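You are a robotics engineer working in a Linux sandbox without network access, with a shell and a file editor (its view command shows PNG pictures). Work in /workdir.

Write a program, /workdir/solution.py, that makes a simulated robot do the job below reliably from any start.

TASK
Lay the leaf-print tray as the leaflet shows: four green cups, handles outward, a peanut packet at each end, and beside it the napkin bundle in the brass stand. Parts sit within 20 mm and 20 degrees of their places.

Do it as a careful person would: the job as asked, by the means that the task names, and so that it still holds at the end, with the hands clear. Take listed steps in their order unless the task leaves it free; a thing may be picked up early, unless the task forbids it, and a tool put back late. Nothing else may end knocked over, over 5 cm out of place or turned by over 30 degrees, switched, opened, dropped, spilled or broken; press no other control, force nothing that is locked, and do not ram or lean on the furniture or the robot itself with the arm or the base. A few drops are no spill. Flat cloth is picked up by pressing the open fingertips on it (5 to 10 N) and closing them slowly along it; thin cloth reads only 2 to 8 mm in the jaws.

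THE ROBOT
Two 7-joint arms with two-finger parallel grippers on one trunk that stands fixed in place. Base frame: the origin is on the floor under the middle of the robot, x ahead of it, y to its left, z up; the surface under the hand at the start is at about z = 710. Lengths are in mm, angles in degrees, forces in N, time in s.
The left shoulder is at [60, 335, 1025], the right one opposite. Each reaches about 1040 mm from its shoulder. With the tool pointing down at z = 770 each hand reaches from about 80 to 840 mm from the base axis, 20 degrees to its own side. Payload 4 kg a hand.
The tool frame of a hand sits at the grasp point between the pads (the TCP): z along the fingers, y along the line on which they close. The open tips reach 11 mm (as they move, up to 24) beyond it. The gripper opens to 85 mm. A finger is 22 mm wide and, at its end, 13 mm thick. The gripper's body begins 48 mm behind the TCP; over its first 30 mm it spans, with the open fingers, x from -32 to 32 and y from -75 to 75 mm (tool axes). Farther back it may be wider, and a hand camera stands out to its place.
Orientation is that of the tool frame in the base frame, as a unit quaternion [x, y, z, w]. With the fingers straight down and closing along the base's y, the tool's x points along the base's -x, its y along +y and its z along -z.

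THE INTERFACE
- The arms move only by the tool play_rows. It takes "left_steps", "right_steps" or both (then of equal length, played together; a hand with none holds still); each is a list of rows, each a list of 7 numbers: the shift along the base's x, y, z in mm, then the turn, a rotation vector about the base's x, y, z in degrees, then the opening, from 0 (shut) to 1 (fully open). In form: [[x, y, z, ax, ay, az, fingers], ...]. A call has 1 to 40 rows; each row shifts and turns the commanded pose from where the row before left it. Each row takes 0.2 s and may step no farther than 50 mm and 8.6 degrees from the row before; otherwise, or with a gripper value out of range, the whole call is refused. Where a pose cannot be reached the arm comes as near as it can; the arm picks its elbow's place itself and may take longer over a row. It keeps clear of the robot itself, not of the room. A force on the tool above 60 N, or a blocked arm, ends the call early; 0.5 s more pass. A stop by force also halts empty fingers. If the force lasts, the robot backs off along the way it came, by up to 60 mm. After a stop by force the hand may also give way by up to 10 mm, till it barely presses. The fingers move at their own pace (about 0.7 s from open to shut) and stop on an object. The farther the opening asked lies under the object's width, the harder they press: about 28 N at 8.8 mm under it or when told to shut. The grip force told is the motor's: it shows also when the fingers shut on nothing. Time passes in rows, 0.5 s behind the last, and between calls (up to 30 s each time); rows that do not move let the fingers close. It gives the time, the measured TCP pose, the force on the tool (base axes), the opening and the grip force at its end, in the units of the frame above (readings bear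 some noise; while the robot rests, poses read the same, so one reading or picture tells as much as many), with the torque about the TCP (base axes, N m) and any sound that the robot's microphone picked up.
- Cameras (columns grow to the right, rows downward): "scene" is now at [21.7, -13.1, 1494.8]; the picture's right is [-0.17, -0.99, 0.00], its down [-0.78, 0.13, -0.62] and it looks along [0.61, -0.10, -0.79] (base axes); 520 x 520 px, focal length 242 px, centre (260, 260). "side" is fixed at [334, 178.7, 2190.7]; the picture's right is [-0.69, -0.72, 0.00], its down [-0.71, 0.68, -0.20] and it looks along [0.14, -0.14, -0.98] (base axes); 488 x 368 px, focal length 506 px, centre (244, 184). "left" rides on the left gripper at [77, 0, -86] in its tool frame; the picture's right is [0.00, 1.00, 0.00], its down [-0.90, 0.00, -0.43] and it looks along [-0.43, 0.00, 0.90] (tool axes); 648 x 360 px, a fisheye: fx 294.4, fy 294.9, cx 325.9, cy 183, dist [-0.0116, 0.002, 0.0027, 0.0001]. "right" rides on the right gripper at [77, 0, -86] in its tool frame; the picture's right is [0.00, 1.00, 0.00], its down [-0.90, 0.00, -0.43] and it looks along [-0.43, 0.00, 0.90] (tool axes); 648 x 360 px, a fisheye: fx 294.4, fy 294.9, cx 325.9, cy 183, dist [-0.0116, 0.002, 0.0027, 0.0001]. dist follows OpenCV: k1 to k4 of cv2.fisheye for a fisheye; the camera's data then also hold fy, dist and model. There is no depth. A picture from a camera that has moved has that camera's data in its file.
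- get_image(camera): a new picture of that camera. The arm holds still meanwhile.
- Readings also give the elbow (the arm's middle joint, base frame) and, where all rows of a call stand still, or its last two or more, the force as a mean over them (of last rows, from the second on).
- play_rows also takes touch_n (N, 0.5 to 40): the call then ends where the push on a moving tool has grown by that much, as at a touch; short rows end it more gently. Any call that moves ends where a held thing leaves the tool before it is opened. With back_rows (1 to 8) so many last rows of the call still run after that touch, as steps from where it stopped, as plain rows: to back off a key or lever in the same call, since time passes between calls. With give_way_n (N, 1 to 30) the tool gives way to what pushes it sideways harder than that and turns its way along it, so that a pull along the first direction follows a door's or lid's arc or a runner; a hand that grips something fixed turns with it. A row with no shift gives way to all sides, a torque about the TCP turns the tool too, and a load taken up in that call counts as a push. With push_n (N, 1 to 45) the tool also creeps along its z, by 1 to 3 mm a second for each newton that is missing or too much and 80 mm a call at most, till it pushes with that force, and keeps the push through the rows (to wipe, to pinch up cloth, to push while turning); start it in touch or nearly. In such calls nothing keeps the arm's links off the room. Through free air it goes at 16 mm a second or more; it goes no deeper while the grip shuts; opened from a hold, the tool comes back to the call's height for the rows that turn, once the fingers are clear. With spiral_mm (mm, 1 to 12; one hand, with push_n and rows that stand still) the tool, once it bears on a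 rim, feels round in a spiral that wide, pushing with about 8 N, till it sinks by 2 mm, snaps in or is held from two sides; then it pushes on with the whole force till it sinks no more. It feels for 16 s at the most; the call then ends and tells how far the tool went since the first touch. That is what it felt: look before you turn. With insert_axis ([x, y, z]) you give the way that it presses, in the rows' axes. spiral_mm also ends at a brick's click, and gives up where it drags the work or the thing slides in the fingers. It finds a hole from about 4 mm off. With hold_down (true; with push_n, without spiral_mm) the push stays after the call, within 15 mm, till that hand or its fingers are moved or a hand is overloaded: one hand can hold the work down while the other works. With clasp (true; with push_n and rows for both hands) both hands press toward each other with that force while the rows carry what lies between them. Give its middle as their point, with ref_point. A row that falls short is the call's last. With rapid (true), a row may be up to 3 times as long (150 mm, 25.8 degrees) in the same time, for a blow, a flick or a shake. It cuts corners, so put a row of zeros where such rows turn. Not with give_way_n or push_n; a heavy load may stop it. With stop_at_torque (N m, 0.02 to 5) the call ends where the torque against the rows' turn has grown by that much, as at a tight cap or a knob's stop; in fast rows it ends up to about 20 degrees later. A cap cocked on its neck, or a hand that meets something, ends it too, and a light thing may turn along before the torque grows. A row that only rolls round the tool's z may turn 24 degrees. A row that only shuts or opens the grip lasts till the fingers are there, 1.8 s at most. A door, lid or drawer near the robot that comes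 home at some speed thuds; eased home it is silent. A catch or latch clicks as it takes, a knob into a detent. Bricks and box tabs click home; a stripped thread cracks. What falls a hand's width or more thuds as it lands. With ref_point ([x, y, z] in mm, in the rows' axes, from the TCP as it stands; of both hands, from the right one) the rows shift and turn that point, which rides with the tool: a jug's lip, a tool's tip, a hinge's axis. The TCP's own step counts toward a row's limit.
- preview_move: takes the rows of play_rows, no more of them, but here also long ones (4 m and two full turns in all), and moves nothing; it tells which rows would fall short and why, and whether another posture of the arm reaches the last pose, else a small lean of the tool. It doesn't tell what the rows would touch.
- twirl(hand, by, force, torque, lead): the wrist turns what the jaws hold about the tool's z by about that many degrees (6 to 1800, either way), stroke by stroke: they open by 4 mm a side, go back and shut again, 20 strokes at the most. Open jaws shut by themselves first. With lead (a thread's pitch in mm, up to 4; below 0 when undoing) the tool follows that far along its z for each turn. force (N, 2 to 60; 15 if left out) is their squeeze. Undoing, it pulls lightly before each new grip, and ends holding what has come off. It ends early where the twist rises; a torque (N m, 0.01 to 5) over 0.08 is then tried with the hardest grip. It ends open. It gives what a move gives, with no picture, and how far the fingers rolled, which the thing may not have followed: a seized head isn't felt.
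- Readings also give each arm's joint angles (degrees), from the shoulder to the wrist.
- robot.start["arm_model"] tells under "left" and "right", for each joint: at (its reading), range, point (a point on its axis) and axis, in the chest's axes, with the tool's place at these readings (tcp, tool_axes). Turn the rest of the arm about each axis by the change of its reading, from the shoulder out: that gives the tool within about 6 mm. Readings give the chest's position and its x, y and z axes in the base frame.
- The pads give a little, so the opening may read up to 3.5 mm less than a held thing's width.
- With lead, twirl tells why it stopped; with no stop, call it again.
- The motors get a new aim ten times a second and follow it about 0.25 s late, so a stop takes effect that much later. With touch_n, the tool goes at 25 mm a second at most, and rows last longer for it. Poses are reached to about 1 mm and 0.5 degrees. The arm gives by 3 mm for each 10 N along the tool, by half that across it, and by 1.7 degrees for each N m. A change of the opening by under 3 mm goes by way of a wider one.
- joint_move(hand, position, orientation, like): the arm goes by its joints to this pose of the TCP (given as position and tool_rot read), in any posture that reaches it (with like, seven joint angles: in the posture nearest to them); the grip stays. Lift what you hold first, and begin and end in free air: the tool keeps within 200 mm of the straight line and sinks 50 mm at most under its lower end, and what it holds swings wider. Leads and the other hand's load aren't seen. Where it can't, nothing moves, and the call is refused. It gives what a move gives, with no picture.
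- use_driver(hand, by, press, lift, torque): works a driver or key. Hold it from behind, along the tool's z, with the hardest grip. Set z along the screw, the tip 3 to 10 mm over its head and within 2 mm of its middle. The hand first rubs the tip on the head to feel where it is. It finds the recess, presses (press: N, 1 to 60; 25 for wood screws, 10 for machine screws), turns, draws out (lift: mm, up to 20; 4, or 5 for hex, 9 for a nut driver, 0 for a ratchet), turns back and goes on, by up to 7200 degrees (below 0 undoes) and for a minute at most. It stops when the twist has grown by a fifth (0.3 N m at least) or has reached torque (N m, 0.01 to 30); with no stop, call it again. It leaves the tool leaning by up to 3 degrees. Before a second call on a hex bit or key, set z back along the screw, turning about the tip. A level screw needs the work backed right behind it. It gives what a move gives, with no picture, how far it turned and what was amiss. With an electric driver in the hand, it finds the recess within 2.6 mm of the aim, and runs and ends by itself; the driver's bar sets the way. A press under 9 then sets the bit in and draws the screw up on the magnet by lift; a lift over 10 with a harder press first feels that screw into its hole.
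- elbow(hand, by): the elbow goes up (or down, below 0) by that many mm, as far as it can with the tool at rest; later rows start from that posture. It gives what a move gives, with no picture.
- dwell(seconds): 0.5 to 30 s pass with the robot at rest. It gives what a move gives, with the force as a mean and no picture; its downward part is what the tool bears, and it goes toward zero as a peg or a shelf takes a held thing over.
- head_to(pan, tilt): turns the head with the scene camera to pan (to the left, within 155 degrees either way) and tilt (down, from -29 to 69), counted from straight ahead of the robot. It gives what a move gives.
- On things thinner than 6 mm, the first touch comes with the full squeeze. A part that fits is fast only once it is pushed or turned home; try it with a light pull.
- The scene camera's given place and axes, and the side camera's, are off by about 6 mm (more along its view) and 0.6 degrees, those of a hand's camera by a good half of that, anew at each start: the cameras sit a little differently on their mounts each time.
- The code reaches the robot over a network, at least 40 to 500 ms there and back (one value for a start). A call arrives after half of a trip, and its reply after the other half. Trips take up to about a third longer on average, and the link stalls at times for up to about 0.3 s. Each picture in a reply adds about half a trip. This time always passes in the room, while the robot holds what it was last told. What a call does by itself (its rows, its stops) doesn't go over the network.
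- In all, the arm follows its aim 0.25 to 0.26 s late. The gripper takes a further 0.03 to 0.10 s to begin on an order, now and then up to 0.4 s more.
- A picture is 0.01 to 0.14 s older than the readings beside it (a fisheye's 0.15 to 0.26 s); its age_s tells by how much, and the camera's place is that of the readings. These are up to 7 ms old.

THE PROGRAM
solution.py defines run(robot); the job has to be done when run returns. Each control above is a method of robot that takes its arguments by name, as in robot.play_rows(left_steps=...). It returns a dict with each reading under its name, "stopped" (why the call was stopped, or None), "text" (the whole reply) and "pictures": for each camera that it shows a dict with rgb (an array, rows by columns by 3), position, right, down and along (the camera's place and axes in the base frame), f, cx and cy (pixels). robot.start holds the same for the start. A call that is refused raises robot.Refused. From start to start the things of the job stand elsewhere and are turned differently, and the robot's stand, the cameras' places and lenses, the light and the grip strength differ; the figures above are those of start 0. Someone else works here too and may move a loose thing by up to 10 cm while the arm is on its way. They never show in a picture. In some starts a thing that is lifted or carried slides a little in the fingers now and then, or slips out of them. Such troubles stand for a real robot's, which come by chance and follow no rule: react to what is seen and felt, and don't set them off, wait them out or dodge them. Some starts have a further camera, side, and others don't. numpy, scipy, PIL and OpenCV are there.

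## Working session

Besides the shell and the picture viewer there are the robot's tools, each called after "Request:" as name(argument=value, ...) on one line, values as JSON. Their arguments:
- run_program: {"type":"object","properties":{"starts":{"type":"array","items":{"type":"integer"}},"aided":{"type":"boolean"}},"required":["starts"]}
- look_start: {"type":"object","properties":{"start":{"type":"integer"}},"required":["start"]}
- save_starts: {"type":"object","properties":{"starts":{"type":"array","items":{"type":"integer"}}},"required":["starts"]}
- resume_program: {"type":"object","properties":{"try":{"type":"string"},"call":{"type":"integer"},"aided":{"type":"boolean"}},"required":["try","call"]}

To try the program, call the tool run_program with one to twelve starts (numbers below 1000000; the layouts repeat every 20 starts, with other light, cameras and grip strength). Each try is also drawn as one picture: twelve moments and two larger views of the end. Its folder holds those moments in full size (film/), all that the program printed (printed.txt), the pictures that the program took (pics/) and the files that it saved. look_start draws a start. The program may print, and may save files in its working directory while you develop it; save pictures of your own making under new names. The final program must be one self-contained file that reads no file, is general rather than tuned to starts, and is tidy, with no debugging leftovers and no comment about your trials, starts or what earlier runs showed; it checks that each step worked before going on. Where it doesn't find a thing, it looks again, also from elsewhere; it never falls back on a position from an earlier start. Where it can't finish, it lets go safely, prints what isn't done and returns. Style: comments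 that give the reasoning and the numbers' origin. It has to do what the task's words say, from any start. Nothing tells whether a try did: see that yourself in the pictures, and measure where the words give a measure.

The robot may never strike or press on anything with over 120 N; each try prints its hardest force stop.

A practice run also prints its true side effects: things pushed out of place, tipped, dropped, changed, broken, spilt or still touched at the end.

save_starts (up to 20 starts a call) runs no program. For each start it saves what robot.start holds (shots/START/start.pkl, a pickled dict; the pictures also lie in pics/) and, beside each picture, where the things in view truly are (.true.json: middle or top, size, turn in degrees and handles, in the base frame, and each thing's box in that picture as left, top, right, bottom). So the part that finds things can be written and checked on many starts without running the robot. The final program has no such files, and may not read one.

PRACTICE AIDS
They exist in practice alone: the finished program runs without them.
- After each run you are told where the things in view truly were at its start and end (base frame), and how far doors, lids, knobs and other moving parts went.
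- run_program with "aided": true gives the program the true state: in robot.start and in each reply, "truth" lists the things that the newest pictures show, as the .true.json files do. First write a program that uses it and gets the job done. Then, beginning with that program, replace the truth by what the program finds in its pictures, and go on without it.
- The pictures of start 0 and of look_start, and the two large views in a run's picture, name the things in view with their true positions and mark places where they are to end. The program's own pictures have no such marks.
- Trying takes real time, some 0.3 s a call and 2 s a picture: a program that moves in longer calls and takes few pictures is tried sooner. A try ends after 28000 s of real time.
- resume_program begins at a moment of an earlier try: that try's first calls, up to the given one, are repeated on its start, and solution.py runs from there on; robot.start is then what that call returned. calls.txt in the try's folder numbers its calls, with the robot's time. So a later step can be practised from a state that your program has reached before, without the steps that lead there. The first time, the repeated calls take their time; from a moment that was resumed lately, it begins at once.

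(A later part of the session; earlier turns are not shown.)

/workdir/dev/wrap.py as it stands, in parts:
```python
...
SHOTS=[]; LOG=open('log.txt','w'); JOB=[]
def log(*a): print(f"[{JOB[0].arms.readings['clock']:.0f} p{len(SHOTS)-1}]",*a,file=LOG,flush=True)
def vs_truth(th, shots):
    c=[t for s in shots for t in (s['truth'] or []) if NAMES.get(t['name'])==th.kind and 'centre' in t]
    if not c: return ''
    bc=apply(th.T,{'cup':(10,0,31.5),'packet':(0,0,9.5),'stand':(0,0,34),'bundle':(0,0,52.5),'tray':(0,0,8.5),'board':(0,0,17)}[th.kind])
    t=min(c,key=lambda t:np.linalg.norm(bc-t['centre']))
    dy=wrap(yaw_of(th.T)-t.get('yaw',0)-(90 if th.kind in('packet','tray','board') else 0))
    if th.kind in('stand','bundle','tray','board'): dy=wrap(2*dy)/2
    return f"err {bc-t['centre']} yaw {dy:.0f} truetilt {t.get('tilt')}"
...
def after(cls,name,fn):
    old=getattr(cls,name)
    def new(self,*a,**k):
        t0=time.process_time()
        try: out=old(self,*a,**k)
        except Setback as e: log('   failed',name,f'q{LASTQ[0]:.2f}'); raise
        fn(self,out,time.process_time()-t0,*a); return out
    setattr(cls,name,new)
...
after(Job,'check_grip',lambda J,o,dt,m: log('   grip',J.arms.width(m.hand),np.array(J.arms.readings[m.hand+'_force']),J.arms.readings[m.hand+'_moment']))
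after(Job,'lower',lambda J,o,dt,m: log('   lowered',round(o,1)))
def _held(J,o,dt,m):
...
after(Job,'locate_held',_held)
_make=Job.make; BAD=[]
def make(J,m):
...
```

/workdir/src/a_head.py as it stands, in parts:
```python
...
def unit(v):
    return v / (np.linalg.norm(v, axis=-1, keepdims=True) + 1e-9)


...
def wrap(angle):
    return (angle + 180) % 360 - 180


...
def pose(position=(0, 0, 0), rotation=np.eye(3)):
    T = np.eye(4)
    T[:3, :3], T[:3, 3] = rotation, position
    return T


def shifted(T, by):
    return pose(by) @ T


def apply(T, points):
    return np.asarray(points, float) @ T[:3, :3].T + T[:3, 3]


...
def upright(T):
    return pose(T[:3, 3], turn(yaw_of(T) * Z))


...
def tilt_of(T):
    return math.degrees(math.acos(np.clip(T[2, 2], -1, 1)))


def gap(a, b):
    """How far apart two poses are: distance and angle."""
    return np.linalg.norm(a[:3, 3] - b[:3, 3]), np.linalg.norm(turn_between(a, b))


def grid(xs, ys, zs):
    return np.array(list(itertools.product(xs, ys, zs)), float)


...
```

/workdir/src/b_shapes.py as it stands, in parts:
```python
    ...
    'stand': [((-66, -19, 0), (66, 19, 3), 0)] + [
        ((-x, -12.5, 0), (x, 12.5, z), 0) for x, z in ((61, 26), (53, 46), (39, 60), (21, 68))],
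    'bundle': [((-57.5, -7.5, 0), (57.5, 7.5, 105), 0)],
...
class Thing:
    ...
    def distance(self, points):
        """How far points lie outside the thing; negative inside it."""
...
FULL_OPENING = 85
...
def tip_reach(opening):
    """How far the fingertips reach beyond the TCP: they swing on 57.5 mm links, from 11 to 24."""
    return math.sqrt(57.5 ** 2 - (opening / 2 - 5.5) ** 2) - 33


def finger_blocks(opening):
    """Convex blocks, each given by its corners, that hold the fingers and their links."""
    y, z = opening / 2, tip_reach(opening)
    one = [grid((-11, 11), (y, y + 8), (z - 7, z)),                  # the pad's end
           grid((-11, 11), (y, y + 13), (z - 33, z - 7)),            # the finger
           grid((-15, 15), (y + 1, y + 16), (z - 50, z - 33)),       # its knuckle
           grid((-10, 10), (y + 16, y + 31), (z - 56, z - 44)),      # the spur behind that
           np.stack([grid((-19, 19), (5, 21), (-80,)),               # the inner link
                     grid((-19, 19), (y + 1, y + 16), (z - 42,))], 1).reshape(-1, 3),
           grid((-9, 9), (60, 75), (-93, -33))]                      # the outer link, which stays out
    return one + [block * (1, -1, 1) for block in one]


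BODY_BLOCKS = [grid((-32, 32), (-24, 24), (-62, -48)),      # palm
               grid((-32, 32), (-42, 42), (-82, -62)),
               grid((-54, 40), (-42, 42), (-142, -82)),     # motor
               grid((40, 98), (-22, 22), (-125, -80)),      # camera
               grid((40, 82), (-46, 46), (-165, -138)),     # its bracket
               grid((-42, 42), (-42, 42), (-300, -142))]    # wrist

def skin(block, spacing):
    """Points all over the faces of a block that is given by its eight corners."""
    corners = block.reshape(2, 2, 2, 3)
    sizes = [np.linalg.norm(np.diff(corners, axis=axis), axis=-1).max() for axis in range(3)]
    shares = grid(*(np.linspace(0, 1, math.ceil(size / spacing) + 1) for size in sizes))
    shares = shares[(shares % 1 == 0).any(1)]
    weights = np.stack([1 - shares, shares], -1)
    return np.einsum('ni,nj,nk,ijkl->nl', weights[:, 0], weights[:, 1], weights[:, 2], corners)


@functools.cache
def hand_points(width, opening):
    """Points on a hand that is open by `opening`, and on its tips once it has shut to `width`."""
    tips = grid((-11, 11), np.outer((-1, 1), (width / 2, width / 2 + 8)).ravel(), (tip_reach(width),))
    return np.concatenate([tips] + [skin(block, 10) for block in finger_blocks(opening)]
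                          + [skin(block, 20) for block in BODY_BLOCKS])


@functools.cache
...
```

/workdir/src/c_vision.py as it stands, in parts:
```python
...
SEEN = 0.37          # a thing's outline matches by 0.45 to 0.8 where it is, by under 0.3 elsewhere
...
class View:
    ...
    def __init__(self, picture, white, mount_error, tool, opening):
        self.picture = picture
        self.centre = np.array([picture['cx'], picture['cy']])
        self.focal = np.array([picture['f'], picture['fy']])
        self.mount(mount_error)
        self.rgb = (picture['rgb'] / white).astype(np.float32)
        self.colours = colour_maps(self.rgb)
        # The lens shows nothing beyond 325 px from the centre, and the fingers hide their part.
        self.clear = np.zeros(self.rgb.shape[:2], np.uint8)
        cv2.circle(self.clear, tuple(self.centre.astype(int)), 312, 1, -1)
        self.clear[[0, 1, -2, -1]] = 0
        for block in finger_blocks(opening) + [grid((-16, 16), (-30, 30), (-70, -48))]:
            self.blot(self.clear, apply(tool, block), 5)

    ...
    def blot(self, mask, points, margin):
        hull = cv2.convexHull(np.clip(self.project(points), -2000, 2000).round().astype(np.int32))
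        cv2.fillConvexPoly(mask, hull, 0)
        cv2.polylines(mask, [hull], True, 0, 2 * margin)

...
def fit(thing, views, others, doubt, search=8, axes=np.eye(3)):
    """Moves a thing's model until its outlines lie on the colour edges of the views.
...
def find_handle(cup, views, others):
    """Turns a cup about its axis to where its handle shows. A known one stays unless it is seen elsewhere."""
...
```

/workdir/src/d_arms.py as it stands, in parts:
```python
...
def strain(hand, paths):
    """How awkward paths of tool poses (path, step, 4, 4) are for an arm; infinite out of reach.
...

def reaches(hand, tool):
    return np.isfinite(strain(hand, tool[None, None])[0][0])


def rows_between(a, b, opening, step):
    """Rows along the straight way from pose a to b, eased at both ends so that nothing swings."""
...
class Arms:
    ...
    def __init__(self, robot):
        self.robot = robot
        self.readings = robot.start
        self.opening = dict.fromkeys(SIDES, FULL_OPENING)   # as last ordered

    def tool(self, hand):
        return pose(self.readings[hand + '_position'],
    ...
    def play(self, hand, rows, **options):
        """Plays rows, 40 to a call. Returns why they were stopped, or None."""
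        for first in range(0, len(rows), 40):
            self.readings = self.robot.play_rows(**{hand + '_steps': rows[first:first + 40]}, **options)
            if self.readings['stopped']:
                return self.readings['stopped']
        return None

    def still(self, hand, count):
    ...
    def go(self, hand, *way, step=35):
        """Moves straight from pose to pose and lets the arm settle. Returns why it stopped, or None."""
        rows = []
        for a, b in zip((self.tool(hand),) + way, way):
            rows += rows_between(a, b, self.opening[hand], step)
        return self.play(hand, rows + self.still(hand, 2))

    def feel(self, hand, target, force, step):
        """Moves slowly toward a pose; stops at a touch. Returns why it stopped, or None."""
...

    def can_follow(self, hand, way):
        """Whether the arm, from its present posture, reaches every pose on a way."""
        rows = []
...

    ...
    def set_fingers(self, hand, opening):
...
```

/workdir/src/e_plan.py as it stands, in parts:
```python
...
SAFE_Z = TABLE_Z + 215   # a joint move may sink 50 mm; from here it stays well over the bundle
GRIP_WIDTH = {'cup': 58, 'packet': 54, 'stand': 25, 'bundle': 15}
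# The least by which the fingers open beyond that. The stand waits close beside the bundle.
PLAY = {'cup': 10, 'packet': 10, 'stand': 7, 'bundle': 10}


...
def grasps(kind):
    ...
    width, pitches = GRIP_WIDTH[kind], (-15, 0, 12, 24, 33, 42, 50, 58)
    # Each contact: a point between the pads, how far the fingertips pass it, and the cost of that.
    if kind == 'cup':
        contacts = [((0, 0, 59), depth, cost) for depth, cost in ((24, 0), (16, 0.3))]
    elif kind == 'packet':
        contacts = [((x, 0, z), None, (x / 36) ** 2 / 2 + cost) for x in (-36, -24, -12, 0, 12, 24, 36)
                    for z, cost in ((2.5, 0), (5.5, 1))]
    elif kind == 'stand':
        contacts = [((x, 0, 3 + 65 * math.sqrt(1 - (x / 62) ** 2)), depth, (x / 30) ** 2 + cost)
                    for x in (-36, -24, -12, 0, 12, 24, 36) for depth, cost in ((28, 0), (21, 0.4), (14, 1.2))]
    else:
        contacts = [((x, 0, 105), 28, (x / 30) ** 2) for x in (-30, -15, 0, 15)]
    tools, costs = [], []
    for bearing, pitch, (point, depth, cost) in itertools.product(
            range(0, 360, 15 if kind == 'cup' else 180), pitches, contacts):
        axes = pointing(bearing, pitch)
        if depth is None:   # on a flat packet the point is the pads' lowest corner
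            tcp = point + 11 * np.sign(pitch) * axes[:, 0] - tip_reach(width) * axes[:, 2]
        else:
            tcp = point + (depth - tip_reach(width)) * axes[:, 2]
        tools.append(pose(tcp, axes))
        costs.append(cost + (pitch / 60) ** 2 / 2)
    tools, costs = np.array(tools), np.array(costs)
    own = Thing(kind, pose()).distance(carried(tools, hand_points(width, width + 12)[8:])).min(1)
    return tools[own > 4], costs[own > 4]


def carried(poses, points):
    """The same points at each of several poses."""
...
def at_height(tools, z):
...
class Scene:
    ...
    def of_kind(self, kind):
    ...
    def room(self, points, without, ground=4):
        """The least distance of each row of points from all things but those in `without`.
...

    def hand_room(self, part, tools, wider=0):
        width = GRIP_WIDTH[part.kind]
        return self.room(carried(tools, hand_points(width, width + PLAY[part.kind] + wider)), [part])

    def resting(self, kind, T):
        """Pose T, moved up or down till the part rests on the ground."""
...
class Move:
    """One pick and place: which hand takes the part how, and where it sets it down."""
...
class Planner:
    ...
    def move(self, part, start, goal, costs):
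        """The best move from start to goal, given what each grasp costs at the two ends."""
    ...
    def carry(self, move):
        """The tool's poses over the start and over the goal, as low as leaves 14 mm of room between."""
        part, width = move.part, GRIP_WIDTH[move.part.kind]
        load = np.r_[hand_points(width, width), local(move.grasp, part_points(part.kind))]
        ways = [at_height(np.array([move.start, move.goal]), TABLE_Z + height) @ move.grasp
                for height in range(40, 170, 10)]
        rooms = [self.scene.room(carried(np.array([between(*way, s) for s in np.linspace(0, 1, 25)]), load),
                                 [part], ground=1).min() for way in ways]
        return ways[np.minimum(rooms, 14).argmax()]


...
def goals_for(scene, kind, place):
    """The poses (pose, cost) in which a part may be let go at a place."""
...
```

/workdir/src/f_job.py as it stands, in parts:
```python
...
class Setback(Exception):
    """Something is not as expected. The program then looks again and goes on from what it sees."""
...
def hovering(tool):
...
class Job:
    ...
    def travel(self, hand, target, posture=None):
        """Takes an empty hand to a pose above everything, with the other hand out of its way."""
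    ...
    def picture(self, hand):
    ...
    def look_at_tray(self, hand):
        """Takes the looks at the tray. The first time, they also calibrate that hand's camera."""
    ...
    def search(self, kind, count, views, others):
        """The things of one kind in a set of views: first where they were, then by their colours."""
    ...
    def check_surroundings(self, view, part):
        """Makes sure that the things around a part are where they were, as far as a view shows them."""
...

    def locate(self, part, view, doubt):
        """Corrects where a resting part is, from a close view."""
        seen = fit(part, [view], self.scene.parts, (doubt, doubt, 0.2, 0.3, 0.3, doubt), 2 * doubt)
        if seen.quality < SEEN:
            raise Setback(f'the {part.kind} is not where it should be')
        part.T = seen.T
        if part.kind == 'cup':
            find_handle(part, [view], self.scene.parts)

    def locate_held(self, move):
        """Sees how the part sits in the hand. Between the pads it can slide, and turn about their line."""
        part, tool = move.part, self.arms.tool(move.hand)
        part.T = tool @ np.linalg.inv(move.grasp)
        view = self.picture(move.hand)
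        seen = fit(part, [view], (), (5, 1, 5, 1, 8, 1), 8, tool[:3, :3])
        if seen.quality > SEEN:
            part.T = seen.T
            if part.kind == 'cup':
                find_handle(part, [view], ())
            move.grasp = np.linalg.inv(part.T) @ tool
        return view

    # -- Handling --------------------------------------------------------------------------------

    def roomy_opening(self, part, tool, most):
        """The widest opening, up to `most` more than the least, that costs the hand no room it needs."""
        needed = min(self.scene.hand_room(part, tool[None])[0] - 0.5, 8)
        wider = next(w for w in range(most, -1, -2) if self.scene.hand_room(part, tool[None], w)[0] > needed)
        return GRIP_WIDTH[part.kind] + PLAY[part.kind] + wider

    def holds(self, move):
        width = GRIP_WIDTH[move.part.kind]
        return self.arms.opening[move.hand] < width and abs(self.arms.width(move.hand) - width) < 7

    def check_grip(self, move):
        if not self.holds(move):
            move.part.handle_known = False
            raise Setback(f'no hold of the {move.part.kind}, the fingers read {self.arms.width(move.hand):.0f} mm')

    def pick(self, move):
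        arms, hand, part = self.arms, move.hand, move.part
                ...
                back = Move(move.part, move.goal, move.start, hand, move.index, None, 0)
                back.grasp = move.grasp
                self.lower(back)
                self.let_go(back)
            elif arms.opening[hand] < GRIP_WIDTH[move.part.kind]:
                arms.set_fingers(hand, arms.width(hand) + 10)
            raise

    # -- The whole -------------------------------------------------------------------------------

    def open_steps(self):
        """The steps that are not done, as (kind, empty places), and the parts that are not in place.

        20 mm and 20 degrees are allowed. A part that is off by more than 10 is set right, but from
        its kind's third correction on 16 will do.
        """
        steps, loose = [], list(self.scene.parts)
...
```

```bash
cd /workdir; python3 - <<'EOF'
def sub(f,a,b,n=1):
    s=open(f).read(); assert s.count(a)>=1,(f,a); open(f,'w').write(s.replace(a,b) if n==0 else s.replace(a,b,n))
B='src/b_shapes.py'
s=open(B).read()
i=s.index('def finger_blocks'); j=s.index('BODY_BLOCKS =')
s=s[:i]+'''def finger_blocks(opening):
    """Convex blocks, each given by its corners, that hold the fingers and their links.

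    The sizes come from touching a known edge with the hand at several openings. The first two
    blocks are the fingers themselves.
    """
    y, z = opening / 2, tip_reach(opening)
    link_z = -1.5 - 0.22 * opening - 0.0018 * opening ** 2
    one = [grid((-11, 11), (y, y + 13), (z - 37, z)),                # the finger
           grid((-19, 19), (y + 1, y + 17), (z - 52, z - 37)),       # its knuckle
           np.stack([grid((-19, 19), (5, 21), (-80,)),               # the inner link
                     grid((-19, 19), (y + 1, y + 16), (z - 42,))], 1).reshape(-1, 3),
           grid((-6, 6), (y + 17, y + 37.5), (-93, link_z))]         # the outer link
    return [block * (1, side, 1) for block in one for side in (1, -1)]


'''+s[j:]
s=s.replace('''# wrist



def skin''','''# wrist


def skin''')
s=s.replace('''        ((-x, -12.5, 0), (x, 12.5, z), 0) for x, z in ((61, 26), (53, 46), (39, 60), (21, 68))],''',
'''        ((-x, -12, 0), (x, 12, z), 0) for x, z in ((65, 26), (57, 46), (42, 60), (23, 68))],''')
i=s.index('@functools.cache\ndef hand_points'); j=s.index('@functools.cache\ndef part_points')
s=s[:i]+'''@functools.cache
def hand_points(opening, with_fingers=True):
    """Points on a hand that is open by so much."""
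    return np.concatenate([skin(block, 10) for block in finger_blocks(opening)[0 if with_fingers else 2:]]
                          + [skin(block, 20) for block in BODY_BLOCKS])


'''+s[j:]
open(B,'w').write(s)

sub('src/c_vision.py','''        for block in finger_blocks(opening) + [grid((-16, 16), (-30, 30), (-70, -48))]:
            self.blot(self.clear, apply(tool, block), 5)''','''        palm_and_links = [grid((-16, 16), (-30, 30), (-70, -48))] + [
            grid((-9, 9), (60 * side, 75 * side), (-93, -33)) for side in (1, -1)]
        for block in finger_blocks(opening) + palm_and_links:
            self.blot(self.clear, apply(tool, block), 5)''')

E='src/e_plan.py'
sub(E,'''GRIP_WIDTH = {'cup': 58, 'packet': 54, 'stand': 25, 'bundle': 15}
# The least by which the fingers open beyond that. The stand waits close beside the bundle.
PLAY = {'cup': 10, 'packet': 10, 'stand': 7, 'bundle': 10}
''','''# The stand waits so close beside the bundle that a hand round both its plates would hit the bundle.
# It is taken by one plate, with a 13 mm finger in the middle of its 19 mm slot.
GRIP_WIDTH = {'cup': 58, 'packet': 54, 'stand': 2.5, 'bundle': 15}
# How far the fingers may be open round each part, the narrowest first.
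OPENINGS = {'cup': range(68, 83, 2), 'packet': range(64, 79, 2), 'stand': [9], 'bundle': range(25, 40, 2)}
''')
sub(E,'''        contacts = [((x, 0, 3 + 65 * math.sqrt(1 - (x / 62) ** 2)), depth, (x / 30) ** 2 + cost)
                    for x in (-36, -24, -12, 0, 12, 24, 36) for depth, cost in ((28, 0), (21, 0.4), (14, 1.2))]''',
'''        contacts = [((x, y, 3 + 65 * math.sqrt(1 - (x / 66) ** 2)), depth, (x / 30) ** 2 + cost)
                    for x in (-24, -12, 0, 12, 24) for y in (-10.75, 10.75)
                    for depth, cost in ((28, 0), (21, 0.4))]''')
sub(E,'''    own = Thing(kind, pose()).distance(carried(tools, hand_points(width, width + 12)[8:])).min(1)
    return tools[own > 4], costs[own > 4]''','''    own = Thing(kind, pose()).distance(carried(tools, hand_points(OPENINGS[kind][0], kind != 'stand'))).min(1)
    return tools[own > 3], costs[own > 3]''')
sub(E,'''    def hand_room(self, part, tools, wider=0):
        width = GRIP_WIDTH[part.kind]
        return self.room(carried(tools, hand_points(width, width + PLAY[part.kind] + wider)), [part])''',
'''    def hand_room(self, part, tools, opening=None):
        """The room round a hand at each of several poses: open, and shut on the part."""
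        points = np.r_[hand_points(opening or OPENINGS[part.kind][0]), *finger_blocks(GRIP_WIDTH[part.kind])]
        return self.room(carried(tools, points), [part])''')
sub(E,'hand_points(width, width)','hand_points(width)')

D='src/d_arms.py'
sub(D,'''def reaches(hand, tool):
    return np.isfinite(strain(hand, tool[None, None])[0][0])


''','')
sub(D,'''   # as last ordered
''','''   # as last ordered
        self.holding = False                                # only one hand works at a time
''')
sub(D,'''            if self.readings['stopped']:
                return self.readings['stopped']
        return None''','''            if self.readings['stopped']:
                self.holding &= 'left the tool' not in self.readings['stopped']
                return self.readings['stopped']
        return None''')

F='src/f_job.py'
s=open(F).read()
i=s.index('    def locate(self'); j=s.index('    # -- The whole')
s=s[:i]+'''    def locate(self, part, view, doubt):
        """Corrects where a resting part is, from a close view.

        The part is known to be about there, so a weaker match will do than in a search.
        """
        seen = fit(part, [view], self.scene.parts, (doubt, doubt, 0.2, 0.3, 0.3, doubt / 3), 2 * doubt)
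        if seen.quality < 0.6 * SEEN:
            raise Setback(f'the {part.kind} is not where it should be')
        part.T = seen.T
        if part.kind == 'cup':
            find_handle(part, [view], self.scene.parts)

    # -- Handling --------------------------------------------------------------------------------

    def roomy_opening(self, part, tool, openings):
        """The widest of the openings that costs the hand no room that it needs."""
        rooms = [self.scene.hand_room(part, tool[None], opening)[0] for opening in openings]
        return max(opening for opening, room in zip(openings, rooms) if room > min(rooms[0] - 0.5, 8))

    def holds(self, move):
        return self.arms.holding and abs(self.arms.width(move.hand) - GRIP_WIDTH[move.part.kind]) < 7

    def check_grip(self, move):
        if not self.holds(move):
            move.part.handle_known = False
            raise Setback(f'no hold of the {move.part.kind}')

    def descend(self, hand, target, into_slot, near_enough):
        """Feels its way down to a pose. Returns that pose, or None if something is in the way.

        What goes into the stand's slot has only 2 to 3 mm a side. If it comes down on a plate
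        instead, it is tried again a little to either side.
        """
        arms = self.arms
        for aside in (0, 2.5, -2.5, 5, -5) if into_slot else (0,):
            aim = target @ pose(aside * Y)
            if aside:
                arms.go(hand, shifted(arms.tool(hand), 5 * Z), at_height(aim, arms.tool(hand)[2, 3] + 5), step=5)
            stopped = arms.feel(hand, aim, 3, 4)
            if not stopped or 'left the tool' in stopped or gap(arms.tool(hand), aim)[0] < near_enough:
                return aim
        return None

    def pick(self, move):
        arms, hand, part = self.arms, move.hand, move.part
        tool = move.start @ move.grasp
        if not (self.travel(hand, at_height(tool, SAFE_Z), move.posture)
                and arms.can_follow(hand, [tool, *self.planner.carry(move), move.goal @ move.grasp])):
            raise Setback('the arm cannot follow the plan')
        arms.opening[hand] = FULL_OPENING
        arms.go(hand, hovering(tool))
        view = self.picture(hand)
        self.locate(part, view, 3)
        self.check_surroundings(view, part)
        if max(gap(part.T, move.start)) > 9:
            raise Setback(f'the {part.kind} has moved')
        move.start = part.T
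        tool = move.start @ move.grasp
        # The fingers slide down along the part's sides, also where it leans.
        up = unit(Z - tool[2, 1] * tool[:3, 1])
        arms.opening[hand] = self.roomy_opening(part, tool, OPENINGS[part.kind])
        arms.go(hand, shifted(tool, 45 * up))
        if self.descend(hand, tool, part.kind == 'stand', 3) is None:
            raise Setback(f'the hand met something on its way to the {part.kind}')
        # The fingers press hardest from 9 mm under a part's width.
        arms.set_fingers(hand, GRIP_WIDTH[part.kind] - 14)
        arms.holding = True
        self.check_grip(move)

    def carry(self, move):
        """Lifts the part and takes it over its goal."""
        lifted, over = self.planner.carry(move)
        stopped = self.arms.go(move.hand, lifted, step=15) or self.arms.go(move.hand, over, step=30)
        self.check_grip(move)
        if stopped or max(gap(self.arms.tool(move.hand), over)) > 5:
            raise Setback(f'the {move.part.kind} did not get to its place')

    def lower(self, move):
        """Lowers the part onto its goal by touch. Returns whether it got there.

        It may have slid down in the fingers, so it may land up to 15 mm early.
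        """
        arms, hand, kind = self.arms, move.hand, move.part.kind
        near = shifted(move.goal @ move.grasp, 7 * Z)
        arms.go(hand, at_height(near, arms.tool(hand)[2, 3]), step=10)
        near = self.descend(hand, near, kind == 'bundle', 8)
        if near is not None and not arms.readings['stopped']:
            # The last stretch goes at 6 mm/s: the arm stops 0.25 s late and gives 3 mm for each 10 N.
            tipped = kind == 'packet' and tilt_of(move.goal) > 5
            arms.feel(hand, shifted(near, (-7 if tipped else -15) * Z), 2.5, 1.2)
        return near is not None

    def let_go(self, move):
        arms, hand, part = self.arms, move.hand, move.part
        part.T = move.goal if part.kind == 'bundle' else self.scene.resting(part.kind, upright(move.goal))
        arms.set_fingers(hand, self.roomy_opening(part, arms.tool(hand), OPENINGS[part.kind][:4]))
        arms.holding = False
        arms.go(hand, hovering(arms.tool(hand)), step=12)
        arms.set_fingers(hand, FULL_OPENING)

    def set_down(self, move):
        part, view = move.part, self.picture(move.hand)
        part.T = self.arms.tool(move.hand) @ np.linalg.inv(move.grasp)
        self.check_surroundings(view, part)
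        for stand in self.scene.of_kind('stand'):
            if part.kind == 'bundle' and gap(stand.T, move.goal)[0] < 10:
                # The slot leaves 2 mm a side, so the stand is located anew from right above it.
                self.locate(stand, view, 2)
                move.goal = min((T for T, _ in goals_for(self.scene, 'bundle', None)),
                                key=lambda T: gap(T, move.goal)[1])
        landed = self.lower(move)
        self.check_grip(move)
        if not landed:
            raise Setback(f'the {part.kind} met something above its place')
        self.let_go(move)
        self.locate(part, self.picture(move.hand), 5)

    def make(self, move):
        """Makes a move. After a setback a part that is still held goes back to where it came from."""
        arms, hand = self.arms, move.hand
        try:
            if hand not in self.mount_error:
                self.look_at_tray(hand)
            self.pick(move)
            self.carry(move)
            self.set_down(move)
        except Setback:
            self.planner.failed.append(move)
            if self.holds(move):
                lifted, over = self.planner.carry(move)
                arms.go(hand, at_height(arms.tool(hand), max(over[2, 3], arms.tool(hand)[2, 3])), step=15)
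                arms.go(hand, lifted, step=20)
                back = Move(move.part, move.goal, move.start, hand, move.index, None, 0)
                self.lower(back)
                self.let_go(back)
            elif arms.opening[hand] < GRIP_WIDTH[move.part.kind]:
                arms.set_fingers(hand, arms.width(hand) + 7)
                arms.holding = False
            raise

'''+s[j:]
open(F,'w').write(s)

W='dev/wrap.py'
s=open(W).read()
i=s.index("after(Job,'lower'"); j=s.index('_make=Job.make')
s=s[:i]+'''after(Job,'lower',lambda J,o,dt,m: log('   lowered',o,round(J.arms.tool(m.hand)[2,3]-(m.goal@m.grasp)[2,3],1)))
def _sur(J,o,dt,v,p):
    if J.arms.holding: log('   held',p,vs_truth(p,SHOTS[-1:]))
after(Job,'check_surroundings',_sur)
'''+s[j:]
open(W,'w').write(s)
EOF
cat dev/t3.py; (python3 dev/t3.py 0 1 2 3 4 5 6 7 8 9 > tmp/p1.txt 2>&1 &) ; python3 dev/t3.py 10 11 12 13 14 15 16 17 18 19 > tmp/p2.txt 2>&1; sleep 20; cat tmp/p1.txt tmp/p2.txt | grep -v "^ *cup" | cut -c1-170 | head -120
```

```text
exec(open('dev/vt.py').read())
import json
def truth_scene(st):
    TT={}
    for f in glob.glob(f'shots/{st}/**/*.true.json',recursive=True):
        d=json.load(open(f))
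        for t in (d if isinstance(d,list) else d.get('things',d)):
            if t['name'] in NAMES: TT[(t['name'],tuple(t['centre']))]=t
    sc=Scene()
    for t in TT.values():
        k=NAMES[t['name']]; R=turn((t['yaw']+(90 if k in('packet','tray','board') else 0))*Z)
        off={'cup':(10,0,31.5),'packet':(0,0,9.5),'stand':(0,0,34),'bundle':(0,0,52.5),'tray':(0,0,8.5),'board':(0,0,17)}[k]
        th=Thing(k,pose(np.array(t['centre'])-R@off,R))
        if k=='tray': sc.tray=th
        elif k=='board': sc.board=th
        else: sc.parts.append(th)
    if sc.tray is None:
        bd=sc.board.T[:3,3]; sc.tray=Thing('tray',pose((round((bd[0]+278-12)/50)*50+12, round((bd[1]-52+22)/50)*50-22,711),turn(1.5*Z)))
    for p in sc.parts: p.T=sc.resting(p.kind,p.T)
    return sc
def desc(m):
    tool=m.start@m.grasp; t2=m.goal@m.grasp
    return f"{m.part.kind[:3]}/{m.hand[0]}/p{180-tilt_of(tool):.0f}/x{m.grasp[0,3]:.0f}/c{m.cost:.1f}"
if __name__=='__main__':
  for st in map(int,sys.argv[1:]):
    sc=truth_scene(st); P=Planner(sc,{'right':0,'left':1.0}); done=[]; out=[]; t0=time.time()
    for kind,places in STEPS:
        places=list(places)
        for _ in range(8):
            if not places: break
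            goals=[(g,p) for p in places for g in goals_for(sc,kind,p)]
            m=P.plan([p for p in sc.of_kind(kind) if p not in done],[g for g,_ in goals])
            if m is None: out.append('FAIL-'+kind); break
            way=P.carry(m); h=(way[0]@np.linalg.inv(m.grasp))[2,3]-710
            r=sc.hand_room(m.part,np.array([m.start@m.grasp,m.goal@m.grasp]))
            hit=[p for g,p in goals if g[0] is m.goal]
            out.append(desc(m)+f'/r{min(r[0],30):.0f},{min(r[1],30):.0f}/h{h:.0f}'+(f'/t{tilt_of(m.goal):.0f}d{m.goal[2,3]-714:.0f}' if kind=='packet' else '')+('' if hit else '*'))
            m.part.T=sc.resting(kind,upright(m.goal))
            if hit: places.remove(hit[0]); done.append(m.part)
    print(st,sc.tray.T[:2,3],len(sc.parts),f'{time.time()-t0:.0f}s',' '.join(out),flush=True)
0 [ 762. -172.] 8 25s cup/r/p24/x2/c0.4/r21,30/h60 cup/r/p24/x-1/c1.1/r30,11/h40 cup/r/p12/x-1/c0.0/r30,30/h40 cup/r/p0/x0/c0.4/r30,12/h50 sta/r/p12/x-1/c0.4/r19,30/h130 
1 [ 712. -172.] 8 24s cup/r/p12/x1/c0.0/r30,30/h40 cup/r/p12/x-1/c0.8/r30,13/h70 cup/r/p15/x-1/c0.1/r30,16/h40 cup/r/p15/x-1/c0.6/r30,11/h40 sta/r/p12/x-1/c0.4/r19,30/h13
2 [812. -72.] 8 21s cup/r/p33/x2/c0.4/r30,30/h40 cup/l/p58/x-2/c2.9/r30,9/h90 cup/r/p24/x-2/c0.1/r30,30/h40 cup/r/p24/x1/c1.6/r30,8/h80 sta/r/p24/x-1/c0.5/r19,30/h130 bun
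3 [ 812. -172.] 8 21s cup/r/p33/x2/c0.5/r30,30/h40 cup/r/p33/x-1/c1.8/r30,10/h40 cup/r/p12/x-1/c0.0/r30,30/h40 cup/r/p12/x1/c1.1/r30,13/h80 sta/r/p24/x-1/c0.6/r19,30/h130
4 [ 762. -222.] 8 21s cup/r/p24/x2/c0.2/r30,30/h40 cup/r/p24/x-1/c1.1/r30,8/h90 cup/r/p0/x0/c0.2/r30,30/h40 cup/r/p15/x0/c0.8/r30,9/h80 sta/r/p12/x-1/c0.4/r19,30/h130 bun
5 [912. -72.] 8 146s cup/r/p50/x3/c1.3/r18,30/h40 cup/r/p0/x0/c6.7/r30,30/h40* cup/r/p58/x-3/c4.7/r18,2/h90 cup/r/p33/x-2/c0.3/r14,30/h40 cup/l/p42/x2/c3.5/r30,10/h70 sta
6 [ 912. -122.] 8 128s cup/r/p50/x3/c1.9/r30,30/h40 cup/r/p0/x0/c6.6/r30,30/h40* cup/r/p58/x-3/c4.6/r25,2/h90 cup/r/p33/x-2/c0.2/r17,30/h40 cup/r/p50/x1/c4.1/r22,3/h120 s
7 [ 762. -172.] 8 26s cup/r/p24/x2/c0.2/r30,30/h40 cup/r/p24/x-1/c1.1/r30,11/h40 cup/r/p15/x-1/c0.1/r30,16/h40 cup/r/p15/x-1/c0.5/r30,11/h40 sta/r/p12/x-1/c0.4/r20,30/h13
8 [862. -72.] 8 45s cup/r/p50/x3/c1.1/r15,30/h90 cup/r/p0/x0/c4.4/r30,29/h40* cup/l/p58/x-2/c2.4/r30,9/h90 cup/r/p24/x-2/c0.2/r30,30/h40 cup/l/p33/x1/c1.9/r30,10/h90 sta/
9 [712. -72.] 8 22s cup/r/p12/x1/c0.5/r30,30/h40 cup/l/p24/x-1/c1.4/r19,11/h90 cup/r/p0/x0/c0.0/r29,11/h40 cup/r/p15/x-1/c0.1/r30,11/h80 sta/r/p12/x-1/c0.4/r19,30/h130 bu
10 [ 762. -122.] 8 25s cup/r/p24/x2/c0.3/r30,30/h40 cup/r/p24/x-1/c0.7/r10,11/h40 cup/r/p12/x-1/c0.0/r30,17/h40 cup/r/p15/x-1/c0.5/r30,11/h90 sta/r/p12/x-1/c0.4/r19,30/h1
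11 [ 762. -172.] 8 25s cup/r/p24/x1/c0.4/r30,30/h40 cup/r/p24/x-1/c0.7/r13,11/h40 cup/r/p15/x-1/c0.1/r30,16/h110 cup/r/p0/x0/c0.9/r30,12/h40 sta/r/p12/x-1/c0.4/r19,30/h13
12 [ 762. -172.] 8 21s cup/r/p24/x2/c0.2/r30,30/h40 cup/r/p24/x-1/c0.9/r10,11/h40 cup/r/p12/x-1/c0.1/r30,27/h40 cup/r/p0/x0/c0.4/r30,12/h40 sta/r/p12/x-1/c0.4/r19,30/h130
13 [912. -22.] 8 67s cup/r/p58/x-3/c1.0/r15,30/h40 cup/r/p12/x1/c5.3/r30,30/h40* cup/l/p58/x-2/c3.2/r18,9/h80 cup/r/p33/x-2/c1.3/r30,30/h40 cup/l/p50/x2/c3.0/r30,9/h80 st
14 [ 862. -122.] 8 22s cup/r/p58/x3/c0.8/r21,30/h40 cup/r/p42/x3/c4.4/r30,2/h90 cup/r/p24/x-2/c0.1/r12,24/h40 cup/r/p24/x1/c1.8/r30,8/h80 sta/r/p24/x-1/c1.0/r19,30/h130 b
15 [862. -72.] 8 21s cup/r/p58/x4/c0.6/r15,30/h40 cup/l/p50/x-2/c3.6/r10,9/h90 cup/r/p24/x-2/c0.4/r30,24/h40 cup/l/p33/x1/c1.9/r30,10/h80 sta/r/p24/x-1/c1.0/r19,30/h130 b
16 [ 912. -122.] 8 152s cup/r/p58/x4/c1.9/r18,30/h90 cup/r/p0/x0/c6.5/r30,26/h40* cup/r/p58/x-3/c4.5/r26,2/h90 cup/r/p33/x-2/c0.2/r30,30/h40 cup/l/p50/x2/c2.2/r30,9/h90 s
17 [862. -72.] 8 74s cup/r/p58/x4/c0.7/r13,30/h80 cup/r/p12/x-1/c4.5/r30,30/h40* cup/l/p58/x-2/c2.4/r17,9/h80 cup/r/p58/x-3/c0.7/r30,18/h40 cup/r/p24/x1/c3.4/r11,5/h130 s
18 [762. -72.] 8 25s cup/r/p24/x2/c0.1/r30,30/h40 cup/r/p24/x-1/c2.1/r30,8/h40 cup/r/p12/x-1/c0.0/r30,30/h50 cup/r/p12/x1/c0.9/r30,13/h90 sta/r/p12/x-1/c0.4/r19,30/h130 b
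19 [ 862. -122.] 8 45s cup/r/p50/x2/c1.0/r30,30/h90 cup/r/p42/x3/c4.8/r30,2/h80 cup/r/p24/x-2/c0.1/r13,30/h40 cup/r/p33/x1/c3.0/r8,7/h130 sta/r/p24/x-1/c1.0/r19,30/h130 b
```

```bash
cd /workdir; sleep 30; cat tmp/p1.txt tmp/p2.txt | sed 's/cup[^ ]* //g' | cut -c1-230
```

```text
0 [ 762. -172.] 8 25s sta/r/p12/x-1/c0.4/r19,30/h130 bun/r/p12/x1/c0.1/r30,10/h90 pac/r/p12/x7/c1.6/r10,11/h90/t15d14 pac/l/p24/x2/c3.4/r10,11/h40/t15d14
1 [ 712. -172.] 8 24s sta/r/p12/x-1/c0.4/r19,30/h130 bun/r/p12/x1/c0.1/r30,10/h90 pac/r/p0/x0/c1.5/r10,14/h90/t15d14 pac/r/p15/x5/c2.8/r22,9/h60/t8d6
2 [812. -72.] 8 21s sta/r/p24/x-1/c0.5/r19,30/h130 bun/r/p24/x1/c0.2/r30,10/h90 pac/r/p24/x2/c1.7/r10,11/h90/t15d14 pac/l/p24/x2/c2.7/r30,11/h110/t15d14
3 [ 812. -172.] 8 21s sta/r/p24/x-1/c0.6/r19,30/h130 bun/r/p24/x1/c0.3/r30,10/h90 pac/r/p24/x2/c1.7/r10,11/h90/t15d14 pac/r/p50/x3/c3.1/r10,12/h50/t21d20
4 [ 762. -222.] 8 21s sta/r/p12/x-1/c0.4/r19,30/h130 bun/r/p12/x1/c0.1/r30,10/h90 pac/r/p12/x7/c1.6/r10,11/h90/t15d14 pac/r/p24/x2/c2.0/r10,11/h40/t15d14
5 [912. -72.] 8 146s sta/r/p33/x-26/c1.2/r19,30/h130 bun/r/p42/x2/c0.6/r30,12/h90 pac/r/p33/x-14/c2.4/r10,12/h90/t21d20 pac/l/p0/x0/c7.4/r10,10/h40/t0d4* pac/l/p33/x-14/c4.0/r10,12/h50/t21d20
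6 [ 912. -122.] 8 128s sta/r/p33/x-26/c1.4/r18,30/h130 bun/r/p33/x-13/c0.9/r30,11/h90 pac/r/p33/x10/c3.4/r7,9/h90/t15d14 pac/l/p0/x0/c7.5/r10,10/h40/t0d4* pac/l/p42/x-5/c4.0/r10,11/h50/t21d20
7 [ 762. -172.] 8 26s sta/r/p12/x-1/c0.4/r20,30/h130 bun/r/p12/x1/c0.1/r30,10/h90 pac/r/p12/x7/c1.6/r10,11/h90/t15d14 pac/r/p24/x2/c3.1/r10,11/h50/t15d14
8 [862. -72.] 8 45s sta/r/p24/x-1/c1.0/r19,30/h130 bun/r/p33/x2/c0.4/r30,11/h90 pac/r/p33/x10/c2.1/r10,9/h90/t15d14 pac/l/p33/x-2/c3.4/r10,14/h50/t21d20
9 [712. -72.] 8 22s sta/r/p12/x-1/c0.4/r19,30/h130 bun/r/p0/x0/c0.1/r30,12/h90 pac/r/p0/x0/c1.5/r10,14/h90/t15d14 pac/r/p33/x10/c2.0/r30,9/h110/t15d14
10 [ 762. -122.] 8 25s sta/r/p12/x-1/c0.4/r19,30/h130 bun/r/p12/x1/c0.1/r30,10/h90 pac/r/p12/x7/c1.6/r10,11/h90/t15d14 pac/r/p33/x10/c2.1/r10,9/h50/t15d14
11 [ 762. -172.] 8 25s sta/r/p12/x-1/c0.4/r19,30/h130 bun/r/p12/x1/c0.1/r30,10/h90 pac/r/p12/x7/c1.6/r10,11/h90/t15d14 pac/r/p24/x2/c2.1/r10,11/h40/t15d14
12 [ 762. -172.] 8 21s sta/r/p12/x-1/c0.4/r19,30/h130 bun/r/p12/x1/c0.1/r30,10/h90 pac/r/p12/x7/c1.6/r10,11/h90/t15d14 pac/r/p24/x2/c2.1/r10,11/h40/t15d14
13 [912. -22.] 8 67s sta/r/p33/x-26/c1.2/r18,30/h130 bun/r/p42/x2/c0.6/r30,12/h90 pac/r/p33/x-14/c2.5/r10,12/h90/t21d20 pac/l/p33/x-14/c3.7/r30,12/h50/t21d20
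14 [ 862. -122.] 8 22s sta/r/p24/x-1/c1.0/r19,30/h130 bun/r/p33/x2/c0.6/r30,11/h90 pac/r/p33/x10/c2.1/r10,9/h90/t15d14 pac/r/p50/x3/c2.8/r30,12/h110/t21d20
15 [862. -72.] 8 21s sta/r/p24/x-1/c1.0/r19,30/h130 bun/r/p33/x2/c0.4/r30,11/h90 pac/r/p33/x10/c2.0/r10,9/h90/t15d14 pac/r/p50/x-33/c3.8/r10,9/h60/t21d20
16 [ 912. -122.] 8 152s sta/r/p33/x-26/c1.4/r19,30/h130 bun/r/p33/x-13/c0.9/r30,11/h90 pac/r/p33/x-14/c2.5/r10,12/h90/t21d20 pac/r/p24/x-2/c7.4/r10,10/h40/t0d4* pac/l/p42/x-5/c4.6/r10,11/h50/t21d20
17 [862. -72.] 8 74s sta/r/p24/x-1/c1.0/r19,30/h130 bun/r/p33/x2/c0.3/r30,11/h90 pac/r/p33/x10/c2.1/r10,9/h90/t15d14 pac/r/p33/x14/c6.5/r10,10/h40/t0d4* pac/l/p33/x10/c3.7/r10,9/h50/t15d14
18 [762. -72.] 8 25s sta/r/p12/x-1/c0.4/r19,30/h130 bun/r/p12/x1/c0.1/r30,10/h90 pac/r/p12/x7/c1.6/r10,11/h90/t15d14 pac/l/p12/x-5/c2.7/r10,10/h40/t15d14
19 [ 862. -122.] 8 45s sta/r/p24/x-1/c1.0/r19,30/h130 bun/r/p33/x2/c0.6/r30,11/h90 pac/r/p24/x2/c2.1/r10,11/h90/t15d14 pac/r/p50/x3/c3.4/r10,12/h40/t21d20
```

```bash
cd /workdir; cat src/*.py dev/wrap.py > solution.py
```

```text
(no output)
```

Request:
run_program(starts=[1,5,14,0], aided=true)

```text
start 1: the program ran to its end; ended at 413 s after 185 calls; force stops 0; side effects: none; picture: runs/015_start1/film.png
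truly, at the start (base frame, mm): green cup middle [464.0, -227.0, 750.0], turned -133.0 degrees; green cup middle [476.0, -373.0, 750.0], turned 49.0 degrees; green cup middle [365.0, -265.0, 750.0], turned 74.0 degrees; green cup middle [326.0, -382.0, 747.0], turned -87.0 degrees; peanut packet middle [396.0, 135.0, 728.0], turned 120.0 degrees; peanut packet middle [451.0, 28.0, 728.0], turned -94.0 degrees; brass napkin stand middle [449.0, -42.0, 752.0], turned -2.0 degrees; napkin bundle middle [446.0, -100.0, 770.0], turned -2.0 degrees; snack board middle [446.0, -115.0, 727.0], turned -92.0 degrees; leaflet middle [821.0, 225.0, 830.0], turned -91.0 degrees; placemat middle [708.0, -174.0, 710.0]; leaf-print serving tray middle [712.0, -172.0, 720.0], turned -88.0 degrees; teaspoon middle [650.0, -525.0, 717.0], turned 5.0 degrees; teaspoon middle [655.0, -575.0, 717.0], turned -4.0 degrees
truly, at the end (base frame, mm): green cup middle [768.0, -205.0, 746.0], turned 1.0 degrees; green cup middle [765.0, -128.0, 746.0], turned 0.0 degrees; green cup middle [661.0, -130.0, 746.0], turned -178.0 degrees; green cup middle [660.0, -211.0, 746.0], turned -179.0 degrees; peanut packet middle [707.0, -55.0, 724.0], turned -88.0 degrees; peanut packet middle [718.0, -284.0, 724.0], turned -89.0 degrees; brass napkin stand middle [718.0, -433.0, 744.0], turned 1.0 degrees; napkin bundle middle [716.0, -431.0, 766.0], turned 1.0 degrees; paper napkin middle [627.0, 611.0, 742.0]; paper napkin middle [632.0, 602.0, 743.0]; paper napkin middle [631.0, 614.0, 743.0]; zip bag middle [640.0, 613.0, 739.0]; snack packet middle [661.0, 527.0, 743.0], turned 89.0 degrees; napkin holder middle [621.0, 654.0, 727.0], turned 39.0 degrees; snack packet middle [661.0, 526.0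, 724.0], turned 90.0 degrees; teaspoon middle [650.0, -525.0, 717.0], turned 5.0 degrees
[]
clock 413.1 pics 37

start 5: the program ran to its end; ended at 645 s after 278 calls; force stops 0; side effects: none; picture: runs/015_start5/film.png
truly, at the start (base frame, mm): green cup middle [710.0, -105.0, 750.0], turned 113.0 degrees; green cup middle [707.0, -275.0, 750.0], turned -74.0 degrees; green cup middle [511.0, -92.0, 746.0], turned -96.0 degrees; green cup middle [558.0, -278.0, 749.0], turned 135.0 degrees; peanut packet middle [653.0, 253.0, 728.0], turned 84.0 degrees; peanut packet middle [625.0, 136.0, 728.0], turned -92.0 degrees; brass napkin stand middle [625.0, 66.0, 752.0], turned 0.0 degrees; napkin bundle middle [624.0, 8.0, 770.0], turned 0.0 degrees; snack board middle [624.0, -7.0, 727.0], turned -90.0 degrees
truly, at the end (base frame, mm): green cup middle [969.0, -109.0, 746.0], turned 0.0 degrees; green cup middle [966.0, -32.0, 746.0], turned 1.0 degrees; green cup middle [864.0, -111.0, 746.0], turned 177.0 degrees; green cup middle [863.0, -32.0, 746.0], turned -172.0 degrees; peanut packet middle [653.0, 253.0, 728.0], turned 85.0 degrees; peanut packet middle [625.0, 135.0, 728.0], turned -92.0 degrees; brass napkin stand middle [926.0, -335.0, 744.0], turned 1.0 degrees; napkin bundle middle [626.0, 8.0, 770.0], turned 0.0 degrees; snack board middle [624.0, -8.0, 727.0], turned -90.0 degrees
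Looking again: the stand is not where it should be
Looking again: the stand is not where it should be
Looking again: the stand is not where it should be
Looking again: the stand is not where it should be
dev stop
clock 644.7 pics 55

start 14: the program ran to its end; ended at 594 s after 253 calls; force stops 0; side effects: none; picture: runs/015_start14/film.png
truly, at the start (base frame, mm): green cup middle [680.0, -129.0, 748.0], turned 135.0 degrees; green cup middle [668.0, -333.0, 750.0], turned -46.0 degrees; green cup middle [508.0, -131.0, 750.0], turned -132.0 degrees; green cup middle [487.0, -289.0, 750.0], turned -93.0 degrees; peanut packet middle [662.0, 211.0, 723.0], turned -80.0 degrees; peanut packet middle [645.0, 83.0, 728.0], turned -93.0 degrees; brass napkin stand middle [575.0, 3.0, 752.0], turned 0.0 degrees; napkin bundle middle [575.0, -55.0, 770.0], turned 0.0 degrees; snack board middle [575.0, -70.0, 727.0], turned -90.0 degrees
truly, at the end (base frame, mm): green cup middle [812.0, -82.0, 746.0], turned 179.0 degrees; green cup middle [917.0, -80.0, 746.0], turned 0.0 degrees; green cup middle [811.0, -159.0, 746.0], turned 179.0 degrees; green cup middle [918.0, -157.0, 746.0], turned 1.0 degrees; peanut packet middle [662.0, 211.0, 723.0], turned -80.0 degrees; peanut packet middle [645.0, 83.0, 728.0], turned -93.0 degrees; brass napkin stand middle [868.0, -384.0, 744.0], turned 1.0 degrees; napkin bundle middle [576.0, -54.0, 770.0], turned 0.0 degrees; snack board middle [575.0, -70.0, 727.0], turned -90.0 degrees
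Looking again: the stand is not where it should be
Looking again: the stand is not where it should be
Looking again: the stand is not where it should be
Looking again: the stand is not where it should be
dev stop
clock 593.0 pics 51

start 0: the program ran to its end; ended at 555 s after 250 calls; force stops 0; side effects: none; picture: runs/015_start0/film.png
truly, at the start (base frame, mm): green cup middle [574.0, -223.0, 750.0], turned 170.0 degrees; green cup middle [522.0, -379.0, 750.0], turned 36.0 degrees; green cup middle [406.0, -209.0, 750.0], turned -31.0 degrees; green cup middle [402.0, -393.0, 749.0], turned 31.0 degrees; peanut packet middle [451.0, 132.0, 728.0], turned 147.0 degrees; peanut packet middle [475.0, 23.0, 728.0], turned -92.0 degrees; brass napkin stand middle [475.0, -47.0, 752.0], turned 0.0 degrees; napkin bundle middle [475.0, -105.0, 770.0], turned 0.0 degrees; teaspoon middle [700.0, -525.0, 717.0], turned 5.0 degrees; snack board middle [475.0, -120.0, 727.0], turned -90.0 degrees; leaflet middle [856.0, 228.0, 830.0], turned -92.0 degrees; teaspoon middle [705.0, -575.0, 717.0], turned -4.0 degrees
truly, at the end (base frame, mm): green cup middle [713.0, -132.0, 746.0], turned 179.0 degrees; green cup middle [817.0, -128.0, 746.0], turned 3.0 degrees; green cup middle [714.0, -211.0, 746.0], turned -177.0 degrees; green cup middle [818.0, -206.0, 746.0], turned 3.0 degrees; peanut packet middle [451.0, 132.0, 728.0], turned 147.0 degrees; peanut packet middle [475.0, 23.0, 728.0], turned -92.0 degrees; brass napkin stand middle [770.0, -434.0, 744.0], turned 1.0 degrees; napkin bundle middle [474.0, -106.0, 770.0], turned 0.0 degrees; snack board middle [475.0, -120.0, 727.0], turned -90.0 degrees; paper napkin middle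 [677.0, 611.0, 742.0]; paper napkin middle [682.0, 602.0, 743.0]; paper napkin middle [681.0, 614.0, 743.0]; zip bag middle [690.0, 613.0, 739.0]; snack packet middle [711.0, 527.0, 743.0], turned 89.0 degrees; napkin holder middle [671.0, 654.0, 727.0], turned 39.0 degrees; snack packet middle [711.0, 526.0, 724.0], turned 90.0 degrees
Looking again: the stand is not where it should be
Looking again: the stand is not where it should be
Looking again: the stand is not where it should be
Looking again: the bundle did not get to its place
dev stop
clock 555.0 pics 50
```

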